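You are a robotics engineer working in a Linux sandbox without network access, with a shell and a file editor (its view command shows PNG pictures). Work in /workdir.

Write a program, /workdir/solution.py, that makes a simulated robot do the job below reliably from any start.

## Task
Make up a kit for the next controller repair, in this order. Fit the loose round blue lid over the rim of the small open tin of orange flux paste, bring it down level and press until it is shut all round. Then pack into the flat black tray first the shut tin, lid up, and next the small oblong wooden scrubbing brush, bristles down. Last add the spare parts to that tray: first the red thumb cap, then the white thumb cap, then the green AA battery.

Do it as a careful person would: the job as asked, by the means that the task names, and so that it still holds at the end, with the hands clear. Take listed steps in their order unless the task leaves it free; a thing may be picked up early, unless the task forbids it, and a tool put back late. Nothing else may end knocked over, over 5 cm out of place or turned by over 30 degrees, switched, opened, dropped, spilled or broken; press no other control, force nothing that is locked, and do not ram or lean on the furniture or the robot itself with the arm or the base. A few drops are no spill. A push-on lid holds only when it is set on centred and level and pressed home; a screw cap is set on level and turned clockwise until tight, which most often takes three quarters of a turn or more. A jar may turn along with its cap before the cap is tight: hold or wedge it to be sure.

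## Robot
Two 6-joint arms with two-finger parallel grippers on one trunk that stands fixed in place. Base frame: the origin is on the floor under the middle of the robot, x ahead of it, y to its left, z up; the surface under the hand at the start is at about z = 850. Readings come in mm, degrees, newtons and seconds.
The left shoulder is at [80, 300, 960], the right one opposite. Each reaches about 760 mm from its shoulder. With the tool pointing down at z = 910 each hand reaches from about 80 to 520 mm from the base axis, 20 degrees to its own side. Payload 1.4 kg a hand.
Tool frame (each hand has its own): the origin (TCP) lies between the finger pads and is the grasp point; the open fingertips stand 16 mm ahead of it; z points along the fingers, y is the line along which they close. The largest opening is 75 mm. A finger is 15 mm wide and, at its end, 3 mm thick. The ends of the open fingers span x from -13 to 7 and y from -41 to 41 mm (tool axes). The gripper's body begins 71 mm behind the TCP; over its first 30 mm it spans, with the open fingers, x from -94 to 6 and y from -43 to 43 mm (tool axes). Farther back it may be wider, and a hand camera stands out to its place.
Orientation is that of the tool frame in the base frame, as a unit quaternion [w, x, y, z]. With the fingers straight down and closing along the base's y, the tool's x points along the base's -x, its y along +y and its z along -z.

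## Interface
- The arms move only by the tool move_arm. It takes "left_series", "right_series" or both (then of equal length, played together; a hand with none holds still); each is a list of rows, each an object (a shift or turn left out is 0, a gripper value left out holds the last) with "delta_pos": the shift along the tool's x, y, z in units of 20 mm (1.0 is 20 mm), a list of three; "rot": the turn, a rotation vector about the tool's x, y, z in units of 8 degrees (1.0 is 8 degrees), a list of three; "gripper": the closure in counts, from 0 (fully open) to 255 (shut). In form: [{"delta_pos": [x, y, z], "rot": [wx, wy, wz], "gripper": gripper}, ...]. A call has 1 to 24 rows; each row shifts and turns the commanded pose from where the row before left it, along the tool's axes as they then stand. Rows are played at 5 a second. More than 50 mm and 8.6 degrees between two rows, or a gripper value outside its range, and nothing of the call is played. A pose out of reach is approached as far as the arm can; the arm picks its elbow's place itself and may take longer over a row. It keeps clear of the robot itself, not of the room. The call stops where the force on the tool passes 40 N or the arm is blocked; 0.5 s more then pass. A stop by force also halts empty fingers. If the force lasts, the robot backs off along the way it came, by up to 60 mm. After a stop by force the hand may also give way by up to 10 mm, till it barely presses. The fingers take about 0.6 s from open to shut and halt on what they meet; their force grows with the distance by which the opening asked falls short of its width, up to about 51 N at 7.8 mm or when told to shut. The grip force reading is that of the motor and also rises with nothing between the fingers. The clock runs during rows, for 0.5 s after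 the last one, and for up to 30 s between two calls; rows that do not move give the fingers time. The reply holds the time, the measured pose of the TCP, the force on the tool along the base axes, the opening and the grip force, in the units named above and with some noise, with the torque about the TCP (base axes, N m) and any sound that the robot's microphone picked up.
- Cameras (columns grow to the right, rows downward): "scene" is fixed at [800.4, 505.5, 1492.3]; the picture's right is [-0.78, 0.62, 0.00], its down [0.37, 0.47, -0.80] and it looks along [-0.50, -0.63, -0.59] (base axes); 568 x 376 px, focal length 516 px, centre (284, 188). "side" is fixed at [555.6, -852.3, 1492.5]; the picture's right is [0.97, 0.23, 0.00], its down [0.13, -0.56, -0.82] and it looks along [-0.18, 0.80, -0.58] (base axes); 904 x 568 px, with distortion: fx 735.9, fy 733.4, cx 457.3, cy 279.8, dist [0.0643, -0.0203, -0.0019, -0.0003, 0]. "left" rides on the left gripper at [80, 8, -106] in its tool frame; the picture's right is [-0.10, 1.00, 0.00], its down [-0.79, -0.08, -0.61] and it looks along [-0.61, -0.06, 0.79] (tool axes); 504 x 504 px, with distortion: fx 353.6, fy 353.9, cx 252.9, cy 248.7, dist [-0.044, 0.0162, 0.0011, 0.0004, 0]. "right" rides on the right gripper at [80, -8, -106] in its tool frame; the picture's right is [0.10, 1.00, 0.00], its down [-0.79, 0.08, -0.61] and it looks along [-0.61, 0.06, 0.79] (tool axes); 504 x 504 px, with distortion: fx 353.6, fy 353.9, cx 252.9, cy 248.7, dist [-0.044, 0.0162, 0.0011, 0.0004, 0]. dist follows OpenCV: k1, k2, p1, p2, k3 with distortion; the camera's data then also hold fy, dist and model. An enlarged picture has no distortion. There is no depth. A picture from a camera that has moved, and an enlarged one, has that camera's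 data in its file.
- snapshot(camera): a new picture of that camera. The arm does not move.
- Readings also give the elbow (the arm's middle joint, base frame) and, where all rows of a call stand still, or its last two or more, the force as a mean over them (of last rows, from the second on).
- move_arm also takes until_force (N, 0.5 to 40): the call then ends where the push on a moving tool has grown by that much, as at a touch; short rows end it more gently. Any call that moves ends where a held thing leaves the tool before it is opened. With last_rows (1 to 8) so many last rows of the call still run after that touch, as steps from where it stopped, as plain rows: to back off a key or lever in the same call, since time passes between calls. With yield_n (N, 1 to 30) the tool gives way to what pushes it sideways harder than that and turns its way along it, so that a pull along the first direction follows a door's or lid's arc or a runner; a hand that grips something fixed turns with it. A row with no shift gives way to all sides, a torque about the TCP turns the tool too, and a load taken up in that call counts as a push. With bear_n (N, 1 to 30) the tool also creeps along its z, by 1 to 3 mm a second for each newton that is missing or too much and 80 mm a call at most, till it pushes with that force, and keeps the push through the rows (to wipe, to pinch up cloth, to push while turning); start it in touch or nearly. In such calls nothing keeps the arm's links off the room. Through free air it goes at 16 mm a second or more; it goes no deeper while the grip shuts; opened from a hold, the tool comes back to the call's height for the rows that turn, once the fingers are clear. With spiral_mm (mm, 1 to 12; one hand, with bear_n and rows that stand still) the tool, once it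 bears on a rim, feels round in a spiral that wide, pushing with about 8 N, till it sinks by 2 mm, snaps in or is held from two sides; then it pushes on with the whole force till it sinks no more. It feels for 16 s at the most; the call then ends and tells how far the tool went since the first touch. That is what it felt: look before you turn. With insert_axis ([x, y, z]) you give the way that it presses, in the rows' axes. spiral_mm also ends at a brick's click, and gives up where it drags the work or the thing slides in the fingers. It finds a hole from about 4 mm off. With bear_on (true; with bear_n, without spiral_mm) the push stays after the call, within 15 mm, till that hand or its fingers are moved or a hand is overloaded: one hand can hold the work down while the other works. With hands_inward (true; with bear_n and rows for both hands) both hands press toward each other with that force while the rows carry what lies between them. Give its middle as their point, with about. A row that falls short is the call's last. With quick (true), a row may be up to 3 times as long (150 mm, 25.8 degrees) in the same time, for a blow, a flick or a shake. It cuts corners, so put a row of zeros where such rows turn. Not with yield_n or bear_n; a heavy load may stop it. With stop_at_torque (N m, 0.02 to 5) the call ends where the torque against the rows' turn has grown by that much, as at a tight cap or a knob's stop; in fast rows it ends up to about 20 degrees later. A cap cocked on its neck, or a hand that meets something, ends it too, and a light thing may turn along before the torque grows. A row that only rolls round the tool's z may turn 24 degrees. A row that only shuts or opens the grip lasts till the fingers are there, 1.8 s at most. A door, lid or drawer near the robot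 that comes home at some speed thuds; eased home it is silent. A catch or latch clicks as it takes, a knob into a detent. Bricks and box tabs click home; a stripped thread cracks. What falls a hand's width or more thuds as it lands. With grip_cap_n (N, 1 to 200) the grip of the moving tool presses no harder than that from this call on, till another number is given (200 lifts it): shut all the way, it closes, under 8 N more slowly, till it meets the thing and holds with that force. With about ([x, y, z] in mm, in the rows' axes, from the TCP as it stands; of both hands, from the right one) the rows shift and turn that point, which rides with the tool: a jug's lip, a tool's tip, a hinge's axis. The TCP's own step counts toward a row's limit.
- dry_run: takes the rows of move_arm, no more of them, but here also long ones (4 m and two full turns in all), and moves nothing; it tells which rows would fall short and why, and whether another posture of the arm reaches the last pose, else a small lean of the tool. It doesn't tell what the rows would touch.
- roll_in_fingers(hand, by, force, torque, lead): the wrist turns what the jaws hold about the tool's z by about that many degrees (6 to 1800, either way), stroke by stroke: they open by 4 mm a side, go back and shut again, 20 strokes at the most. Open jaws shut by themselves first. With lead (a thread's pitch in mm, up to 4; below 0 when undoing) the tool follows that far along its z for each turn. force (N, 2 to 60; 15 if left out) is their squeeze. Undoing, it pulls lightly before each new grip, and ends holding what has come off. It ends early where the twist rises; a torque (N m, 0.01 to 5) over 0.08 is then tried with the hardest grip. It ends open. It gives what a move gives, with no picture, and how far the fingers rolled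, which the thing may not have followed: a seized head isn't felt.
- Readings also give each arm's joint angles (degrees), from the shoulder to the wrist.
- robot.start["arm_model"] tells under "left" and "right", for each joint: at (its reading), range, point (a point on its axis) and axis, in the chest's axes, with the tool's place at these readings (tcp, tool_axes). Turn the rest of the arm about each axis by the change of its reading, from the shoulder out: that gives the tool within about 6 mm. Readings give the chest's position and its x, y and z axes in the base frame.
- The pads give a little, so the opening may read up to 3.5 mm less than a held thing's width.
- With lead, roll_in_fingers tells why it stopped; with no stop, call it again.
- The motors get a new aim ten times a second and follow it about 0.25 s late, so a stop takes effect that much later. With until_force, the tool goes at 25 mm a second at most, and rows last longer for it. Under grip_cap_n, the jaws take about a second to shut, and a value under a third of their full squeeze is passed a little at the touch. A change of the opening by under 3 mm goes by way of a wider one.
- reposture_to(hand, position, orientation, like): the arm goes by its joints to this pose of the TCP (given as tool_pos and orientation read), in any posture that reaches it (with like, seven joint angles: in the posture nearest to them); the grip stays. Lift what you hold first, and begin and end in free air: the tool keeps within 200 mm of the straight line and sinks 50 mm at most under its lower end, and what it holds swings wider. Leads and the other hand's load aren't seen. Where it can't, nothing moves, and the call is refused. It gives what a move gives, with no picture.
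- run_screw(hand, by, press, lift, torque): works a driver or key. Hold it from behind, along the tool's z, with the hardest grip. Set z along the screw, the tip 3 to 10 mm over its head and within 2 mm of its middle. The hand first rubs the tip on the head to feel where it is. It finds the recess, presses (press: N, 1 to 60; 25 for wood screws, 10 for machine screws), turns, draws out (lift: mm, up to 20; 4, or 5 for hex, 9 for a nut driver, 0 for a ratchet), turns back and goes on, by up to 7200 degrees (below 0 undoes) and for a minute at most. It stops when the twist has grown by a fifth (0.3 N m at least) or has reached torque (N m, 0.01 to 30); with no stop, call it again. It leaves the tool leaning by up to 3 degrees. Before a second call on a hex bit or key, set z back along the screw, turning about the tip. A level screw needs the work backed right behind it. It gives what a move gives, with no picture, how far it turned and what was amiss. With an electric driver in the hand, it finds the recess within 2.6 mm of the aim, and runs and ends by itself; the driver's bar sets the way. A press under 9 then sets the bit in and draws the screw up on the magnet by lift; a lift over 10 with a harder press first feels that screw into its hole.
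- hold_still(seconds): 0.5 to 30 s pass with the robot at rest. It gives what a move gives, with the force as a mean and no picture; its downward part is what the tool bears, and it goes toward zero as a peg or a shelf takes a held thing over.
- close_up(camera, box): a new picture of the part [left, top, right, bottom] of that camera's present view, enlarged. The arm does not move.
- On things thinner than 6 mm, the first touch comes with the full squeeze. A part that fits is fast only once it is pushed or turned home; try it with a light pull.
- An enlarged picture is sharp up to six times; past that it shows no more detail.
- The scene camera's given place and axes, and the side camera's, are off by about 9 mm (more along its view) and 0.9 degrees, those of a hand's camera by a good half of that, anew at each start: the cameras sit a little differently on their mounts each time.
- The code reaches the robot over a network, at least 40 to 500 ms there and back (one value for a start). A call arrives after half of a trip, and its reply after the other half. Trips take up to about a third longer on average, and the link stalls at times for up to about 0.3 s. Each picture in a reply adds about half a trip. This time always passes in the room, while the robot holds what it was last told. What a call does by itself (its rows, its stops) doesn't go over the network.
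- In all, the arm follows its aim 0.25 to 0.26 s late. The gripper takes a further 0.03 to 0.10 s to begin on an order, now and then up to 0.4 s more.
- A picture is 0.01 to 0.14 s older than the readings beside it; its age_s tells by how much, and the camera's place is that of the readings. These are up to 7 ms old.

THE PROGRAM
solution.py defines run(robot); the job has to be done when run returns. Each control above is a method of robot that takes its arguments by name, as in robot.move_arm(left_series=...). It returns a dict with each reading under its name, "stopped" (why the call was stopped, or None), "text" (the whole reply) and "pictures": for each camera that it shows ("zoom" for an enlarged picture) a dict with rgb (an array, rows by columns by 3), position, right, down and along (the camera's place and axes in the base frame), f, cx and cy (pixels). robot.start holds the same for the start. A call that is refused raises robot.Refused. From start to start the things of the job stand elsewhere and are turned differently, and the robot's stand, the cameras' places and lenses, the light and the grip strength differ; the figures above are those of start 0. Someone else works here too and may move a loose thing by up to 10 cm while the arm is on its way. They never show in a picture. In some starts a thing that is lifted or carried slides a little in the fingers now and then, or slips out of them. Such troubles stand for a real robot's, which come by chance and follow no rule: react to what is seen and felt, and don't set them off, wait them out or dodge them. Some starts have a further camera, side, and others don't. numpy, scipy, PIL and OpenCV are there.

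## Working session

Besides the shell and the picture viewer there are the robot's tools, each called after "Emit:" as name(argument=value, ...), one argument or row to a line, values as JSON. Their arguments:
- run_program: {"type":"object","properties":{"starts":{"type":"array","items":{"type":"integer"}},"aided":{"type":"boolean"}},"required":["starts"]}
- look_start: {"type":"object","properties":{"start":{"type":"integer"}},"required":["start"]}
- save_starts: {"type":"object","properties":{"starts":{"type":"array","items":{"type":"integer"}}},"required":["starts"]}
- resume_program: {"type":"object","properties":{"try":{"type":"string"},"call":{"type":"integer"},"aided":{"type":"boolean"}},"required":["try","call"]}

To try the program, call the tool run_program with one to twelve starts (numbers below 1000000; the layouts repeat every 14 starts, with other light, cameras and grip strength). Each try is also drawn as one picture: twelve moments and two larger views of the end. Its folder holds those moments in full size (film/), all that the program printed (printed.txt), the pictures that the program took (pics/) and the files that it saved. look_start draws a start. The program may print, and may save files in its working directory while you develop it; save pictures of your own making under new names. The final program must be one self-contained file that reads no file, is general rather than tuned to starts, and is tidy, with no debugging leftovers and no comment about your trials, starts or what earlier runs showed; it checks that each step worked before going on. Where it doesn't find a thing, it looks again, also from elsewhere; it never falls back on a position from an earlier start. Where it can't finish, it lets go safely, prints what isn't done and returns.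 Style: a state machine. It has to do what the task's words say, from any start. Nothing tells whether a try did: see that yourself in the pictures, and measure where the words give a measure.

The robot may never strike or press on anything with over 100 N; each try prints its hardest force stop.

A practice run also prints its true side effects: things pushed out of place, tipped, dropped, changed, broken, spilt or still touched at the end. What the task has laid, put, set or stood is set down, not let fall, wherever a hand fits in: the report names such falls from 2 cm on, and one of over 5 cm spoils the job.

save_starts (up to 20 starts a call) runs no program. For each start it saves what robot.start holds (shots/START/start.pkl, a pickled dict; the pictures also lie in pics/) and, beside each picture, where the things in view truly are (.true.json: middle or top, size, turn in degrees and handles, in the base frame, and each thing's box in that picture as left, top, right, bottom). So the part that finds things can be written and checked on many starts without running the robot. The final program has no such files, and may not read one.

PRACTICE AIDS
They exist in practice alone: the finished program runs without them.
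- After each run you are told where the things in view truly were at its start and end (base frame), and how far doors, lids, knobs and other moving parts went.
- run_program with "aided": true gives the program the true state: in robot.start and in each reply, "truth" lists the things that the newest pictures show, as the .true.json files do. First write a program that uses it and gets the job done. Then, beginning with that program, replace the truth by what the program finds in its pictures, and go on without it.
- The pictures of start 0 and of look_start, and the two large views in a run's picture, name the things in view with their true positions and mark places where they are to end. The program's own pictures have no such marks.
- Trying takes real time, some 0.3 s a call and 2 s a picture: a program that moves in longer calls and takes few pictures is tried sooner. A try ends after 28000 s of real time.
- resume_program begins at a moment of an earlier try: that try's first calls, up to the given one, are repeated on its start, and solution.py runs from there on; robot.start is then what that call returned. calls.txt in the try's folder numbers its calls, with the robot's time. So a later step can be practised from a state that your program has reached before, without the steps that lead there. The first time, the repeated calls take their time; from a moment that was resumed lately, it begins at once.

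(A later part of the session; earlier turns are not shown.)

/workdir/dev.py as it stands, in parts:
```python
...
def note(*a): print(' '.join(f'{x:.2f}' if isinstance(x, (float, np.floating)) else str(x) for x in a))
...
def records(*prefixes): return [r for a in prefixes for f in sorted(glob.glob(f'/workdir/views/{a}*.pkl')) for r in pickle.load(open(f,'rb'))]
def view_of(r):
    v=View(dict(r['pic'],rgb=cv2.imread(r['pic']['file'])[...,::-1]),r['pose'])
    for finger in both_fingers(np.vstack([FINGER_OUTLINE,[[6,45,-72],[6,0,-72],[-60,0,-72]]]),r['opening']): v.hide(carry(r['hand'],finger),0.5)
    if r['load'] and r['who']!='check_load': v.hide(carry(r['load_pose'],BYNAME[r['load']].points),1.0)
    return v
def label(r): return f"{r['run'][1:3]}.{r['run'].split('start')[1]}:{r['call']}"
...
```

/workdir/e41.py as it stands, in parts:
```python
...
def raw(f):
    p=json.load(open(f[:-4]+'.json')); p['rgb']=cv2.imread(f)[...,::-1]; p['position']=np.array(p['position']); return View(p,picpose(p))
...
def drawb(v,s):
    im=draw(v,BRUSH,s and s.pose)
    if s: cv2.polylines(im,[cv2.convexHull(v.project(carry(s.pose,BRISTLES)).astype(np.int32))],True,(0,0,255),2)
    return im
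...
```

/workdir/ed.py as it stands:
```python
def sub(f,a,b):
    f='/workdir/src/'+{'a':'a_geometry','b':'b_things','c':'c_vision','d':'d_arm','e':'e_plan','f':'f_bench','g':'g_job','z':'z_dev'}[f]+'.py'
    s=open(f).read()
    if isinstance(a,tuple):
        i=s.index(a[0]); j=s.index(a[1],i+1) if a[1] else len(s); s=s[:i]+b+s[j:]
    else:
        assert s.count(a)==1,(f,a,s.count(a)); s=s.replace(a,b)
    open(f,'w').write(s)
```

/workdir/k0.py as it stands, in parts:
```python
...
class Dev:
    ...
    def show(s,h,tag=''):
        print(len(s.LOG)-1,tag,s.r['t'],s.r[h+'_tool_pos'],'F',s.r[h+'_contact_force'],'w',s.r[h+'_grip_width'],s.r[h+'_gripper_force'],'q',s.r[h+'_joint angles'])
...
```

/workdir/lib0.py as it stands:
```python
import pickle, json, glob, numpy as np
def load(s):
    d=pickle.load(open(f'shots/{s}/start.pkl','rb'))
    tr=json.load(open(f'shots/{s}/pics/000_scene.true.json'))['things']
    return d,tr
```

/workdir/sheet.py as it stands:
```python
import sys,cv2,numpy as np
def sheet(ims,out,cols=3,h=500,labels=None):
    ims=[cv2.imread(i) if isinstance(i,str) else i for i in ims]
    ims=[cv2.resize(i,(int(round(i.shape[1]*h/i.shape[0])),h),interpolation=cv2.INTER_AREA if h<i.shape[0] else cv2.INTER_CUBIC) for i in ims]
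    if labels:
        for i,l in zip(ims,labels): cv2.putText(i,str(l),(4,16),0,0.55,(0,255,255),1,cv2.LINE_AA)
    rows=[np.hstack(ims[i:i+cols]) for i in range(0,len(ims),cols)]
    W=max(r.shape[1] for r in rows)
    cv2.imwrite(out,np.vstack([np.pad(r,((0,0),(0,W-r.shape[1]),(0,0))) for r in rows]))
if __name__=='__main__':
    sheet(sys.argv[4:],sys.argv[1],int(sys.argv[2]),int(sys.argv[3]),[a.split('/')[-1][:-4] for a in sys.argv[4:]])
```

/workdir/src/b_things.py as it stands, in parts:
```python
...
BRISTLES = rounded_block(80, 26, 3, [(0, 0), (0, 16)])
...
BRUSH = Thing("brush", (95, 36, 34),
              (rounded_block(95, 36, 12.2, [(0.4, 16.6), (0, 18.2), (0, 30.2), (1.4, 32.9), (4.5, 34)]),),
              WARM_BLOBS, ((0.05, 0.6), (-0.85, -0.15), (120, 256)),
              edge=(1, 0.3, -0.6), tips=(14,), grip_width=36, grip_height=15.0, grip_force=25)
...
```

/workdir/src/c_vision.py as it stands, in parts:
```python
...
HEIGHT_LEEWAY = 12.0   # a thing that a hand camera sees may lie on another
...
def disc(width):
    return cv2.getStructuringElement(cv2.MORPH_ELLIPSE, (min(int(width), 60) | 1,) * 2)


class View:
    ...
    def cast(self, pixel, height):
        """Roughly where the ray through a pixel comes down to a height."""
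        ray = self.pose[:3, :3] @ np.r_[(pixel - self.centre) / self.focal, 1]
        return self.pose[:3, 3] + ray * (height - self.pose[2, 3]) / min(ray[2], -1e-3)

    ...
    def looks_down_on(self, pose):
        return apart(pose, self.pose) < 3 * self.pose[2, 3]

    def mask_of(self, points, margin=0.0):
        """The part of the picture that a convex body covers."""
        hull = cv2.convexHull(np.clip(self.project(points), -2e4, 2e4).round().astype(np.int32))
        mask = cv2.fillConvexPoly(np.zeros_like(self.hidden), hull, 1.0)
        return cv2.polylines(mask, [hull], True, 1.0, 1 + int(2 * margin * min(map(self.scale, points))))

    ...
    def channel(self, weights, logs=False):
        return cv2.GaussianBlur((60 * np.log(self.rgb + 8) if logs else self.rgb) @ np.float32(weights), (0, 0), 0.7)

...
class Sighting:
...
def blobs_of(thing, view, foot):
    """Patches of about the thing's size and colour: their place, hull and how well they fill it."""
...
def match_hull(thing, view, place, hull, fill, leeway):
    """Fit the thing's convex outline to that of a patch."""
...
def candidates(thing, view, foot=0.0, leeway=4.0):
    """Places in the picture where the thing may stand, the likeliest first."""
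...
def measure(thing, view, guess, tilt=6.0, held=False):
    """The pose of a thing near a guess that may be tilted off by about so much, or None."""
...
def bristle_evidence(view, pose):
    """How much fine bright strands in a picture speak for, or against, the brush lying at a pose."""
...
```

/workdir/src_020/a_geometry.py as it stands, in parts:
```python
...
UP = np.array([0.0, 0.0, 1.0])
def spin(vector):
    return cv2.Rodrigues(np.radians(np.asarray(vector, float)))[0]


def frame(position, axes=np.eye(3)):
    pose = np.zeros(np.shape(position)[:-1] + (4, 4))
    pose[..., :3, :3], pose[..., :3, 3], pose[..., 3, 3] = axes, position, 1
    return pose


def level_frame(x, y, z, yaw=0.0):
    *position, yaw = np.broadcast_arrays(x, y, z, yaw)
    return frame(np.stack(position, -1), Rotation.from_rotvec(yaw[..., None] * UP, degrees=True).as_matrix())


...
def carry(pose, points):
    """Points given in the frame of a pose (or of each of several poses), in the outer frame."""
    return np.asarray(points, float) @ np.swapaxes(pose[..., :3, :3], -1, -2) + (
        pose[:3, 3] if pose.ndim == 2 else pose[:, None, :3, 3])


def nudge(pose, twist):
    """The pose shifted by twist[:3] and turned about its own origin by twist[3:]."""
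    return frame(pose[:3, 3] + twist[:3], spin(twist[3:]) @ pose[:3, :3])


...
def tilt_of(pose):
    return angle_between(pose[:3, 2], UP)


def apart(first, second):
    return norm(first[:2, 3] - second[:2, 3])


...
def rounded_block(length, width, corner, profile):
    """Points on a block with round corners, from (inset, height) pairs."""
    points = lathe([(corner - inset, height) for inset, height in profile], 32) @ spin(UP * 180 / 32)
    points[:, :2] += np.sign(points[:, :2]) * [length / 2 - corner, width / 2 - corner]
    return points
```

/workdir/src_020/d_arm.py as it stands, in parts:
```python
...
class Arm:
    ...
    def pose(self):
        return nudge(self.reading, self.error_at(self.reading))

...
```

View /workdir/v/a.png

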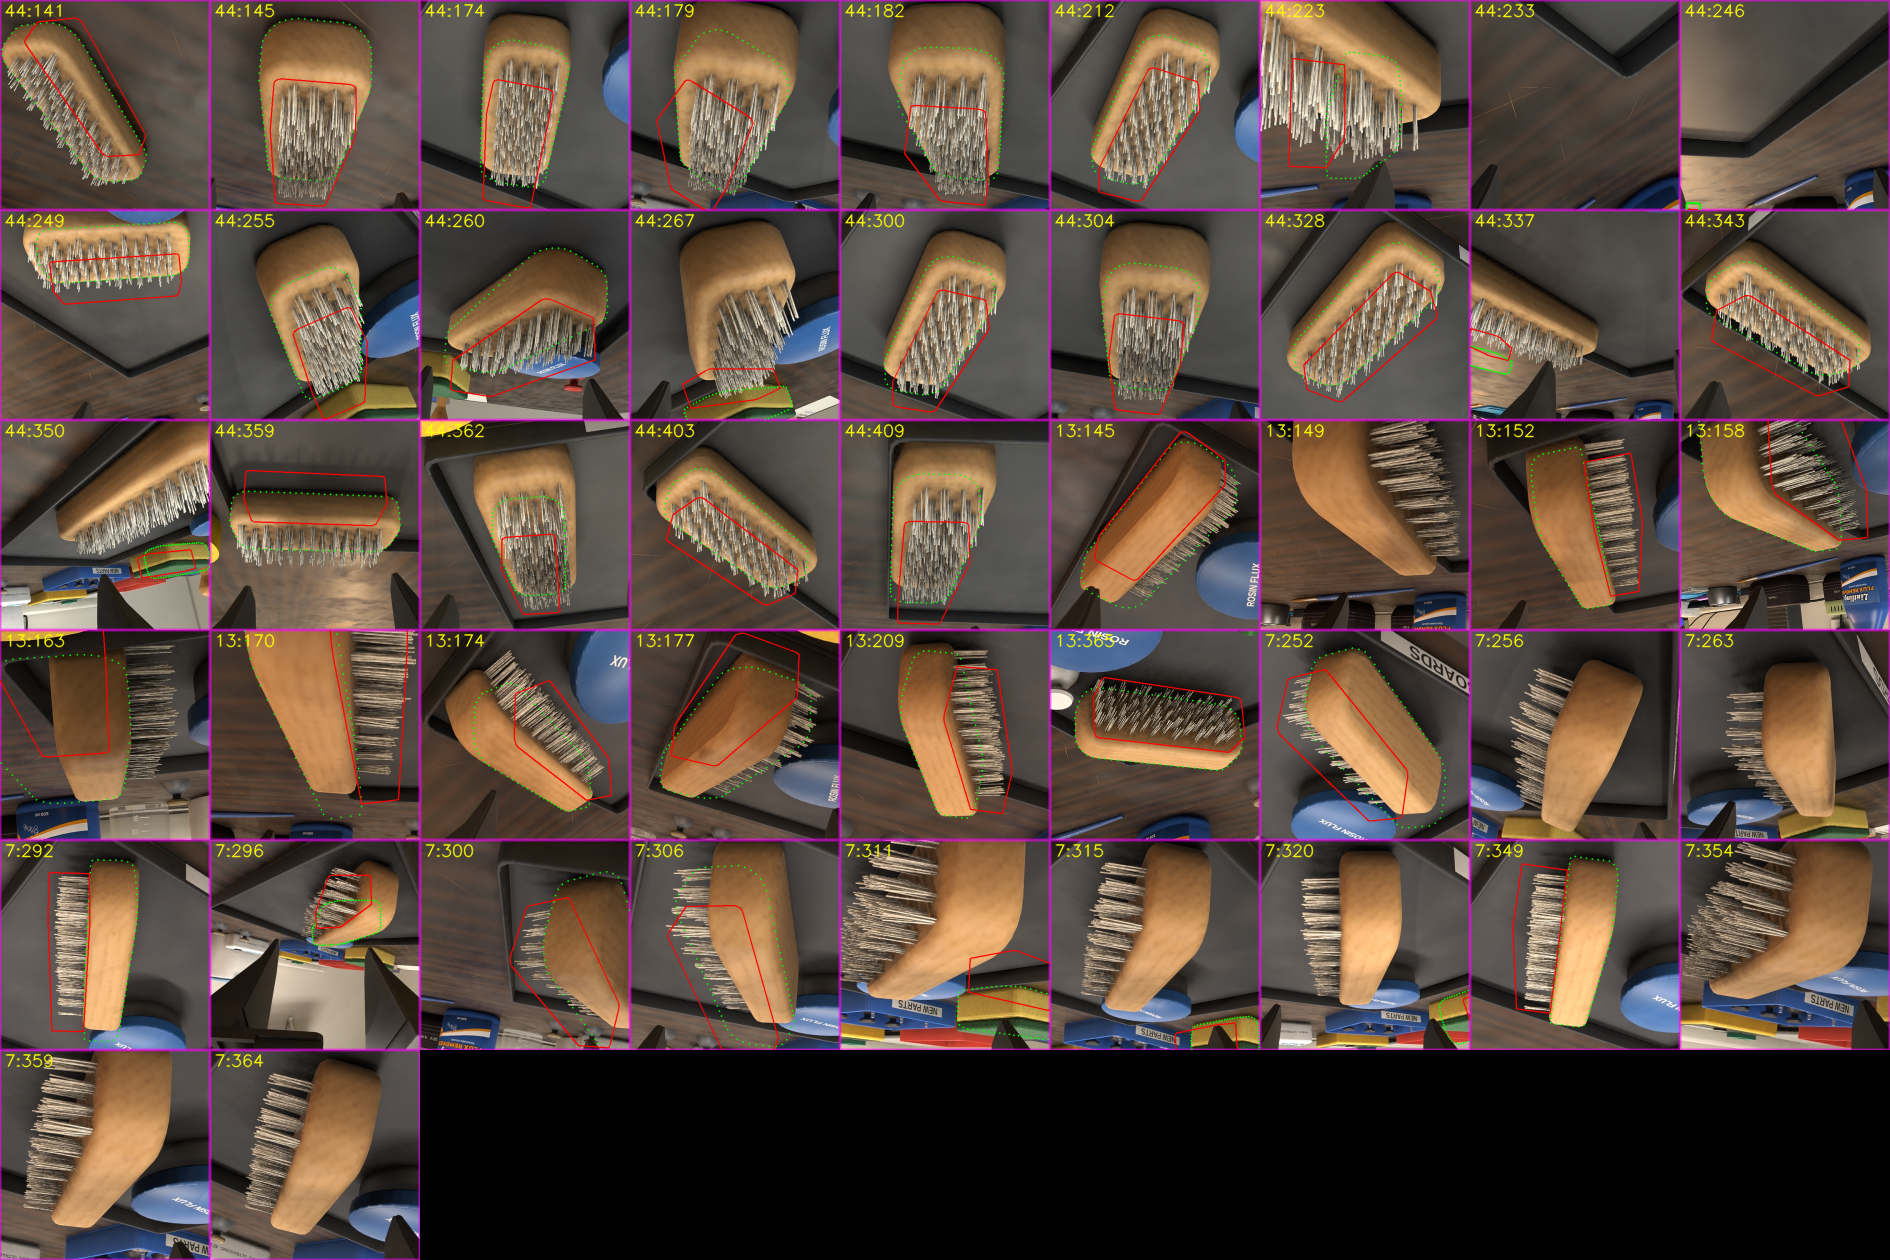

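```bash
cd /workdir && python3 - <<'E'
from ed import sub
sub('a','from dataclasses import dataclass','from dataclasses import dataclass, replace')
sub('b','BRISTLES = rounded_block(80, 26, 3, [(0, 0), (0, 16)])','BRISTLES = rounded_block(80, 26, 3, [(0, 1.5), (0, 16)])')
sub('c',('def bristle_evidence','def find_tray'),'''def bristle_evidence(view, pose):
    """How much fine bright strands in a picture speak for, or against, the brush lying at a pose."""
    scale = view.scale(pose[:3, 3])
    strands = cv2.morphologyEx(view.channel((0, 0, 1), logs=True), cv2.MORPH_TOPHAT, disc(4 * scale))
    bristly = np.clip(cv2.GaussianBlur(strands, (0, 0), scale) / 8 - 1, -0.5, 1)
    wood, tuft = (view.mask_of(carry(pose, points)) for points in (BRUSH.points, BRISTLES))
    if carry(inv(pose), view.pose[:3, 3])[2] > BRISTLES[:, 2].max():
        tuft *= 1 - wood
    return (bristly * tuft * (1 - view.hidden)).sum() / max(wood.sum(), 1)


def toppled_brushes(view):
    for roll in (90, -90, 180):
        lie = frame(18 * UP, spin([roll, 0, 0])) @ frame(-17 * UP)
        for seam, parts in ((5, (BRUSH.points, BRISTLES)), (0, (BRUSH.points,))):
            form = replace(BRUSH, parts=tuple(carry(lie, part) for part in parts), seam=seam)
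            for match in candidates(form, view):
                if view.looks_down_on(match.pose):
                    yield roll, seam, Sighting(match.pose @ lie, None, match.misfit), bristle_evidence(view, match.pose @ lie)


''')
E
cat > e42.py <<'E'
from e41 import *
MOUNT={}
def snaps():
    for run,lo,hi in (('021_start44',140,410),('020_start13',144,210),('020_start7',250,370)):
        for f in sorted(glob.glob(f'runs/{run}/pics/*_*t.png')):
            n=int(os.path.basename(f)[:3])
            if lo<=n<=hi: yield f'{run[9:]}:{n}',raw(f)
if __name__=='__main__':
    ims=[];lab=[]
    for name,v in snaps():
        t=time.time(); H=sorted(toppled_brushes(v),key=lambda h:h[2].misfit-3*h[3])
        print(name,[f'{r} s{s} {m.misfit:.2f}/{e:.2f}' for r,s,m,e in H[:4]],f'{time.time()-t:.1f}s')
        ims.append(drawb(v,H[0][2] if H else None)[:330]); lab.append(name)
    sheet(ims,'v/a.png',8,160,lab)
E
python3 e42.py
```

```text
44:140 ['-90 s5 0.46/-0.04', '-90 s0 0.53/-0.05', '180 s5 0.56/-0.23', '-90 s0 1.16/-0.04'] 0.6s
44:144 ['180 s5 0.34/0.11', '180 s0 0.42/0.11', '90 s5 0.52/-0.07', '-90 s5 0.36/-0.13'] 0.3s
44:159 ['-90 s5 1.01/-0.01', '-90 s0 1.16/0.00', '180 s5 1.20/-0.36', '90 s0 1.20/-0.38'] 0.3s
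44:173 ['180 s0 0.24/-0.21', '180 s5 0.53/-0.21', '-90 s0 1.11/-0.03', '-90 s5 1.22/-0.03'] 0.6s
44:178 ['180 s0 0.68/0.24', '180 s5 0.53/0.16', '90 s5 0.63/0.05', '180 s5 0.91/0.12'] 0.3s
44:181 ['180 s5 0.27/0.06', '90 s5 0.41/0.01', '180 s0 0.89/0.16', '180 s0 0.77/0.07'] 0.3s
44:196 ['-90 s0 1.00/-0.00', '-90 s5 1.14/-0.01', '180 s0 0.66/-0.34', '180 s5 1.10/-0.31'] 0.6s
44:211 ['180 s0 0.29/-0.18', '180 s5 0.39/-0.18', '90 s5 0.68/-0.16', '-90 s5 0.37/-0.27'] 0.7s
44:222 ['180 s5 0.67/0.18', '180 s0 0.69/-0.01', '90 s5 0.76/0.01', '-90 s0 0.87/0.00'] 0.3s
44:232 ['180 s5 0.89/-0.35', '-90 s5 0.87/-0.37', '-90 s0 1.17/-0.31', '90 s5 1.45/-0.26'] 0.2s
44:245 ['180 s0 1.33/-0.28'] 0.2s
44:248 ['-90 s0 0.89/-0.03', '-90 s5 1.01/-0.01', '90 s0 0.86/-0.14', '90 s5 1.19/-0.11'] 0.4s
44:254 ['180 s0 0.71/-0.05', '180 s5 0.78/-0.04', '90 s5 0.89/-0.13', '90 s0 1.04/-0.24'] 0.4s
44:259 ['180 s0 0.42/0.08', '180 s0 0.99/0.11', '180 s5 1.17/0.08', '90 s0 0.95/-0.02'] 0.2s
44:266 ['180 s0 0.72/0.09', '180 s0 1.19/0.14', '180 s5 1.50/0.10', '90 s0 1.16/-0.07'] 0.3s
44:285 ['-90 s0 0.57/-0.01', '-90 s5 0.54/-0.02', '-90 s5 1.29/-0.00', '180 s5 0.52/-0.36'] 0.5s
44:299 ['180 s0 0.32/-0.14', '180 s5 0.30/-0.16', '90 s5 0.61/-0.14', '90 s0 0.72/-0.14'] 0.6s
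44:303 ['180 s5 0.30/0.10', '180 s5 0.82/0.14', '180 s0 0.99/0.13', '-90 s5 0.25/-0.14'] 0.3s
44:316 ['180 s0 0.47/-0.32', '-90 s5 1.38/-0.03', '-90 s0 1.45/-0.02', '90 s0 1.06/-0.35'] 0.6s
44:327 ['90 s5 0.58/-0.09', '180 s0 0.31/-0.20', '180 s5 0.34/-0.20', '90 s0 0.64/-0.11'] 0.3s
44:336 ['180 s0 0.76/0.09', '180 s5 1.24/-0.03', '90 s5 1.27/-0.24', '-90 s5 1.28/-0.24'] 0.3s
44:342 ['-90 s0 0.62/-0.02', '-90 s5 0.77/-0.01', '180 s5 0.85/-0.18', '90 s0 1.42/-0.01'] 0.5s
44:349 ['180 s0 0.91/0.15', '180 s5 1.12/0.11', '180 s0 1.30/0.13', '180 s0 1.06/0.03'] 0.5s
44:358 ['90 s5 1.40/-0.01', '-90 s5 1.41/-0.01', '180 s0 1.43/-0.17'] 0.4s
44:361 ['180 s5 0.91/0.11', '90 s5 0.63/-0.02', '180 s0 1.41/0.12', '-90 s5 0.87/-0.11'] 0.4s
44:377 ['-90 s0 0.71/-0.00', '-90 s5 0.85/-0.00', '180 s5 0.76/-0.27', '180 s0 0.98/-0.21'] 0.3s
44:400 ['-90 s0 0.72/-0.03', '-90 s5 0.79/-0.02', '180 s5 0.93/-0.21', '90 s0 0.80/-0.33'] 0.6s
44:402 ['-90 s5 0.64/-0.05', '-90 s0 0.85/-0.05', '180 s5 0.61/-0.20', '90 s5 0.53/-0.30'] 0.4s
44:408 ['180 s5 0.39/0.10', '180 s0 0.95/0.08', '-90 s5 0.34/-0.13', '90 s5 0.70/-0.04'] 0.3s
13:144 ['-90 s0 0.15/-0.11', '-90 s5 0.42/-0.11', '90 s0 0.15/-0.34', '180 s5 0.46/-0.33'] 0.8s
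13:148 ['-90 s0 0.73/0.35', '-90 s0 0.77/0.17', '-90 s5 0.95/0.22', '90 s0 0.75/-0.11'] 0.5s
13:151 ['-90 s0 0.24/0.10', '-90 s5 0.63/0.19', '-90 s0 0.45/-0.02', '90 s0 0.21/-0.23'] 0.6s
13:157 ['-90 s0 0.63/0.33', '-90 s5 0.88/0.25', '90 s0 0.64/-0.07', '-90 s0 1.45/0.18'] 0.4s
13:162 ['-90 s0 0.59/0.08', '90 s0 0.54/-0.30', '180 s5 1.13/-0.22', '180 s0 1.21/-0.26'] 0.2s
13:169 ['-90 s0 0.37/0.13', '-90 s0 0.75/-0.07', '90 s0 0.37/-0.22', '180 s0 0.88/-0.29'] 0.4s
13:173 ['-90 s5 0.50/0.29', '-90 s0 0.38/0.21', '90 s0 0.57/0.06', '-90 s0 0.62/0.02'] 0.7s
13:176 ['-90 s0 0.28/-0.01', '-90 s5 0.44/-0.05', '-90 s0 0.65/-0.07', '90 s5 0.58/-0.18'] 0.4s
13:191 ['-90 s5 1.24/-0.34'] 0.4s
13:208 ['90 s0 0.28/-0.17', '90 s5 0.38/-0.15', '-90 s0 0.26/-0.21', '180 s5 0.47/-0.27'] 0.7s
7:251 ['-90 s0 0.52/-0.10', '-90 s5 0.69/-0.10', '90 s0 1.15/-0.05', '180 s0 0.46/-0.33'] 0.6s
7:255 ['90 s0 1.21/-0.21', '-90 s0 1.26/-0.19', '90 s0 1.27/-0.19'] 0.3s
7:262 ['-90 s0 1.03/-0.20', '180 s0 0.89/-0.26'] 0.3s
7:278 ['90 s0 1.27/-0.12', '-90 s5 0.87/-0.32', '90 s5 1.32/-0.20', '180 s5 1.17/-0.34'] 0.3s
7:291 ['-90 s0 0.58/-0.28', '-90 s0 1.10/-0.11', '90 s0 0.58/-0.32', '-90 s0 1.39/-0.09'] 0.6s
7:295 ['-90 s0 0.57/0.20', '-90 s5 1.15/0.15', '-90 s0 1.11/0.02', '90 s0 1.24/-0.05'] 0.4s
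7:299 ['-90 s0 0.39/-0.03', '180 s0 0.66/-0.26', '90 s0 0.48/-0.37', '180 s5 1.08/-0.27'] 0.3s
7:305 ['-90 s0 0.51/-0.02', '180 s0 0.55/-0.21', '-90 s0 1.12/-0.03', '90 s0 0.52/-0.31'] 0.6s
7:310 ['-90 s0 0.50/0.16', '-90 s5 0.93/0.14', '180 s0 0.92/-0.20', '90 s0 1.19/-0.11'] 0.4s
7:314 ['-90 s0 0.55/0.01', '90 s0 0.57/-0.19', '-90 s5 0.98/-0.06', '-90 s0 1.25/-0.11'] 0.5s
7:319 ['-90 s0 0.37/0.10', '-90 s5 0.79/0.06', '90 s0 0.40/-0.26', '-90 s5 1.25/0.01'] 0.6s
7:332 [] 0.2s
7:348 ['-90 s0 0.99/-0.02', '-90 s5 1.10/-0.02', '-90 s0 0.65/-0.23', '180 s0 0.46/-0.30'] 0.7s
7:353 ['-90 s0 0.68/0.17', '180 s0 0.83/-0.22', '180 s0 1.05/-0.15', '180 s5 1.03/-0.21'] 0.3s
7:358 ['-90 s0 0.41/0.00', '-90 s5 0.78/0.01', '90 s0 0.42/-0.18', '-90 s0 0.87/-0.05'] 0.5s
7:363 ['-90 s0 0.33/0.02', '-90 s5 0.73/0.03', '90 s0 0.31/-0.24', '180 s5 0.80/-0.18'] 0.5s
7:366 ['-90 s0 0.37/-0.03', '-90 s5 0.66/-0.01', '90 s0 0.37/-0.25', '-90 s0 1.07/-0.10'] 0.5s
7:370 ['-90 s0 0.57/0.17', '90 s0 0.57/-0.13', '-90 s5 1.15/0.03', '-90 s5 1.44/0.01'] 0.5s
```

View /workdir/v/a.png

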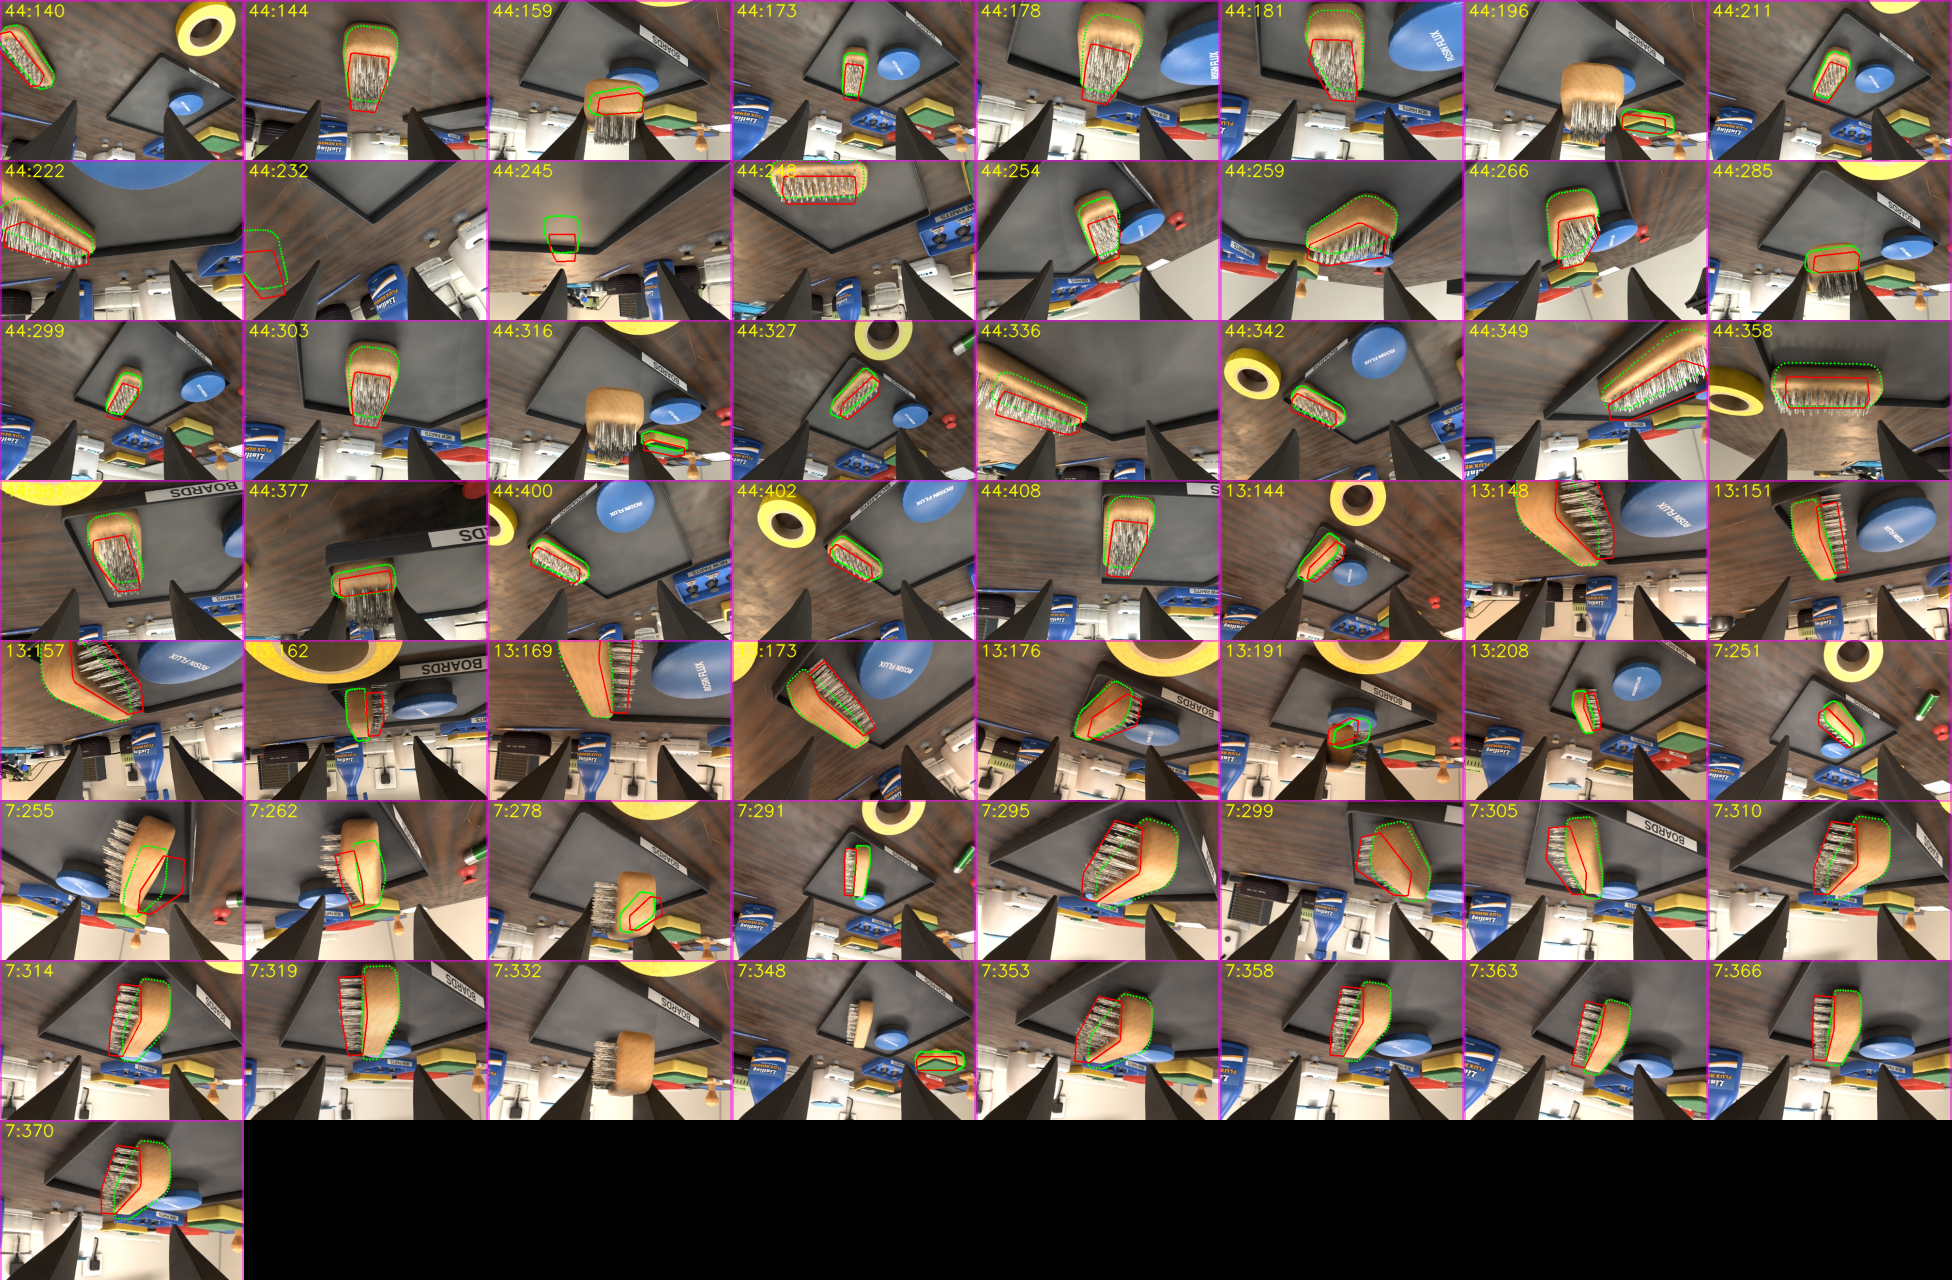

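```bash
cd /workdir && python3 - <<'E'
from ed import sub
sub('b','''    tips: tuple = ()      # tilts at which it may come to rest after a slip
''','''    tips: tuple = ()      # tilts at which it may come to rest after a slip
    rolls: tuple = (0,)   # turns about its length with which it may lie
''')
sub('b','edge=(1, 0.3, -0.6), tips=(14,), grip_width=36,','edge=(1, 0.3, -0.6), tips=(14,), rolls=(0, 90, -90, 180), grip_width=36,')
sub('c',('def candidates','def measure('),'''def distinct(sightings, distance):
    kept = []
    for sighting in sorted(filter(None, sightings), key=lambda sighting: sighting.misfit):
        if sighting.misfit < 1.5 and all(apart(sighting.pose, other.pose) > distance for other in kept):
            kept.append(sighting)
    return kept


def candidates(thing, view, foot=0.0, leeway=4.0):
    """Places in the picture where the thing may stand, the likeliest first."""
    return distinct((match_hull(thing, view, *blob, leeway) for blob in blobs_of(thing, view, foot)), 12)


def candidates_nearby(thing, view):
    """Places in a hand picture where the thing may be, in each of the ways in which it can lie."""
    middle = level_frame(0, 0, thing.size[2] / 2)
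    for roll in thing.rolls:
        lie = nudge(middle, np.r_[0, 0, 0, roll, 0, 0]) @ inv(middle)
        rolled = replace(thing, parts=tuple(carry(lie, part) for part in thing.parts))
        yield from (replace(match, pose=match.pose @ lie) for match in candidates(rolled, view, 0, HEIGHT_LEEWAY)
                    if view.looks_down_on(match.pose))


''')
sub('c',('def bristle_evidence','def find_tray'),'''def lie_of_brush(view, guess):
    """The rough pose of the brush in a close-up, with its bristles where fine bright strands show."""
    scale = view.scale(guess[:3, 3])
    strands = cv2.morphologyEx(view.channel((0, 0, 1), logs=True), cv2.MORPH_TOPHAT, disc(2.5 * scale))
    bristly = np.clip(cv2.GaussianBlur(strands, (0, 0), scale) / 8 - 1, -0.5, 1) * (1 - view.hidden)

    def doubt(match):
        wood, bristles = (view.mask_of(carry(match.pose, points)) for points in (BRUSH.points, BRISTLES))
        if carry(inv(match.pose), view.pose[:3, 3])[2] > BRISTLES[:, 2].max():
            bristles *= 1 - wood
        note('    lie', round(tilt_of(match.pose)), match.misfit, (bristly * bristles).sum() / wood.sum())  #DEV
        return match.misfit - 3 * (bristly * bristles).sum() / max(wood.sum(), 1)

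    return min(candidates_nearby(BRUSH, view), key=doubt, default=Sighting(guess, None, 0)).pose


''')
E
cat > e43.py <<'E'
from e41 import *
import dev
from multiprocessing import Pool
def ev(v,guess):
    got=[]; dev.note=lambda *a: got.append(a[1:]); p=lie_of_brush(v,guess)
    up=min([m-3*e for t,m,e in got if t<45],default=9); dn=min([m-3*e for t,m,e in got if t>45],default=9)
    return dn-up,p,sorted(got,key=lambda g:g[1]-3*g[2])
def one(r): return ev(view_of(r),r['guess'])
def fmt(g): return [f'{t} {m:.2f}/{e:.2f}' for t,m,e in g[:4]]
TIP={'021_start44':[141,145,174,179,182,212,223,249,255,260,267,300,304,328,337,343,350,359,362,403,409],
     '020_start13':[145,149,152,158,163,170,174,177,209,365],'020_start7':[252,256,263,292,296,300,306,311,315,320,349,354,359,364]}
def tip(a):
    v=raw(f'runs/{a[0]}/pics/{a[1]:03d}_zoom.png'); return ev(v,level_frame(*v.cast(v.extent/2,17)))
if __name__=='__main__':
    R=[r for r in records('01') if r['who']=='examine' and r['thing']=='brush' and norm(r['guess'][:2,3]-r['truth']['brush']['centre'][:2])<40]
    A=[(k,n) for k in TIP for n in TIP[k]]
    with Pool(2) as p: U=p.map(one,R); T=p.map(tip,A)
    o=np.argsort([u[0] for u in U]); print(len(R),'upright margins',np.percentile([u[0] for u in U],[0,1,2,5,10,25,50]).round(2).tolist())
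    ims=[];lab=[]
    for i in o[:9]: print(label(R[i]),f'{U[i][0]:.2f}',fmt(U[i][2])); ims.append(drawb(view_of(R[i]),Sighting(U[i][1],0,0))); lab.append(label(R[i]))
    for a,t in zip(A,T): print(a[0][9:],a[1],f'{t[0]:.2f}',fmt(t[2])); ims.append(drawb(raw(f'runs/{a[0]}/pics/{a[1]:03d}_zoom.png'),Sighting(t[1],0,0))); lab.append(f'{a[0][9:]}:{a[1]}')
    sheet(ims,'v/a.png',9,200,lab)
E
python3 e43.py
```

```text
165 upright margins [-0.18, 0.02, 0.09, 0.29, 0.36, 0.62, 0.88]
18.29:90 -0.18 ['90 0.45/-0.01', '0 0.39/-0.09', '90 0.95/-0.02', '0 1.19/-0.00']
18.37:93 0.02 ['0 0.97/-0.02', '90 0.77/-0.10', '180 0.71/-0.34', '180 0.70/-0.35']
17.22:124 0.02 ['0 0.37/-0.09', '90 0.63/-0.01', '180 0.47/-0.29', '0 0.77/-0.21']
17.23:91 0.09 ['0 0.58/-0.08', '0 0.75/-0.04', '90 0.62/-0.10', '180 0.62/-0.35']
17.21:114 0.10 ['0 0.20/-0.04', '90 0.15/-0.08', '90 0.85/-0.09', '0 0.97/-0.06']
16.9:92 0.13 ['0 0.54/-0.02', '90 0.46/-0.09', '0 0.57/-0.09', '90 0.89/-0.08']
18.35:90 0.18 ['0 0.04/-0.03', '90 0.08/-0.07', '90 0.08/-0.34', '180 0.06/-0.37']
16.6:132 0.21 ['0 0.31/-0.06', '0 0.41/-0.08', '90 0.36/-0.11', '180 0.35/-0.35']
17.21:147 0.28 ['0 0.07/-0.05', '90 0.21/-0.09', '180 0.08/-0.37', '90 0.23/-0.38']
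44 141 -0.99 ['180 0.63/0.29', '0 0.56/-0.06', '90 0.78/0.01', '90 0.79/-0.20']
44 145 -9.38 ['180 1.11/0.49', '180 0.75/0.36']
44 174 -1.45 ['180 0.18/0.44', '180 0.91/0.48', '0 0.22/-0.04', '90 1.17/-0.04']
44 179 -9.67 ['180 0.65/0.44', '180 1.38/0.52']
44 182 -1.42 ['180 0.55/0.40', '180 1.12/0.47', '0 0.59/-0.05', '90 1.11/-0.03']
44 212 -0.74 ['180 0.31/0.23', '0 0.27/-0.03', '180 1.27/0.29', '90 0.99/-0.07']
44 223 -0.79 ['180 1.45/0.28', '90 0.94/0.03', '0 1.11/-0.10', '90 0.97/-0.24']
44 249 0.10 ['0 0.58/-0.03', '90 0.62/-0.05', '180 0.77/-0.07', '90 0.60/-0.25']
44 255 -1.58 ['180 0.80/0.46', '0 0.79/-0.07', '90 1.45/-0.03', '90 1.37/-0.10']
44 260 -8.94 ['180 0.82/0.26', '90 1.34/0.01', '90 1.06/-0.31']
44 267 -9.24 ['180 1.02/0.42', '90 0.85/-0.19']
44 300 -0.94 ['180 0.40/0.29', '180 1.01/0.34', '0 0.36/-0.04', '90 0.87/-0.04']
44 304 -9.55 ['180 0.82/0.46']
44 328 -0.68 ['180 0.29/0.21', '0 0.28/-0.02', '90 0.88/-0.02', '90 0.90/-0.27']
44 337 -8.90 ['180 0.94/0.28']
44 343 -0.36 ['180 1.07/0.30', '180 1.45/0.35', '0 0.31/-0.07', '90 0.66/0.03']
44 350 -8.51 ['180 0.93/0.14', '90 0.78/0.01', '90 0.80/-0.24']
44 359 -0.29 ['180 1.18/-0.04', '0 1.13/-0.15']
44 362 -1.03 ['180 0.54/0.35', '0 0.51/-0.01']
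44 403 -0.22 ['180 0.97/0.24', '0 0.29/-0.06', '180 1.34/0.28', '90 0.64/-0.03']
44 409 -1.38 ['180 0.76/0.43', '0 0.84/-0.01', '90 1.46/0.02', '90 1.50/-0.07']
13 145 -1.08 ['90 0.16/0.15', '90 0.42/0.07', '90 0.55/0.03', '0 0.75/-0.02']
13 149 -1.41 ['90 0.72/0.32', '90 0.75/-0.13', '0 1.19/0.01', '0 1.19/0.00']
13 152 -1.99 ['90 0.19/0.32', '90 0.50/0.05', '90 0.65/-0.08', '90 0.65/-0.08']
13 158 -9.21 ['90 0.74/0.32', '90 1.40/0.19', '90 0.76/-0.07', '180 0.96/-0.23']
13 163 0.00 []
13 170 -1.47 ['90 0.34/0.36', '90 0.38/0.22', '90 0.68/0.01', '0 0.44/-0.10']
13 174 -2.13 ['90 0.30/0.43', '90 0.59/0.26', '90 0.64/0.16', '90 0.33/-0.18']
13 177 -1.07 ['90 0.25/0.08', '90 0.72/-0.04', '0 0.80/-0.09', '90 0.25/-0.29']
13 209 -2.18 ['90 0.24/0.36', '90 0.51/0.20', '90 0.43/0.17', '90 0.20/-0.22']
13 365 1.91 ['0 1.00/0.23', '180 1.15/-0.35']
7 252 -0.41 ['90 0.29/0.04', '90 0.47/0.06', '0 0.50/-0.02', '180 0.45/-0.26']
7 256 -0.86 ['90 0.83/0.09', '90 0.89/0.07', '90 0.73/-0.02', '90 0.81/-0.10']
7 263 -0.65 ['90 1.15/0.04', '90 1.36/0.04', '180 0.83/-0.25', '0 1.46/-0.07']
7 292 -2.11 ['90 0.23/0.39', '90 0.43/0.33', '0 1.06/-0.03', '90 0.25/-0.33']
7 296 -8.14 ['90 0.50/-0.12', '90 0.80/-0.17', '90 1.32/-0.05', '180 0.99/-0.27']
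7 300 -1.22 ['90 0.38/0.06', '90 0.37/-0.24', '0 1.10/-0.10', '180 0.91/-0.19']
7 306 -1.45 ['90 0.27/0.25', '90 0.23/0.22', '0 0.83/-0.05', '90 0.23/-0.33']
7 311 -9.34 ['90 0.77/0.37', '90 1.01/0.40', '90 0.62/0.25', '90 0.88/0.05']
7 315 -1.83 ['90 0.31/0.32', '90 0.34/0.16', '90 0.56/0.04', '90 0.32/-0.14']
7 320 -1.33 ['90 0.25/0.23', '90 0.33/0.05', '0 0.68/-0.07', '90 0.24/-0.22']
7 349 -1.81 ['90 0.24/0.40', '0 0.71/-0.04', '90 0.23/-0.29', '180 0.65/-0.18']
7 354 -9.58 ['90 0.55/0.38', '90 1.04/-0.05', '180 0.93/-0.19', '180 1.29/-0.13']
7 359 -1.73 ['90 0.40/0.34', '90 0.33/0.23', '90 0.53/0.05', '90 0.32/-0.14']
7 364 -1.68 ['90 0.23/0.32', '90 0.26/0.17', '90 0.61/0.11', '90 0.24/-0.21']
```

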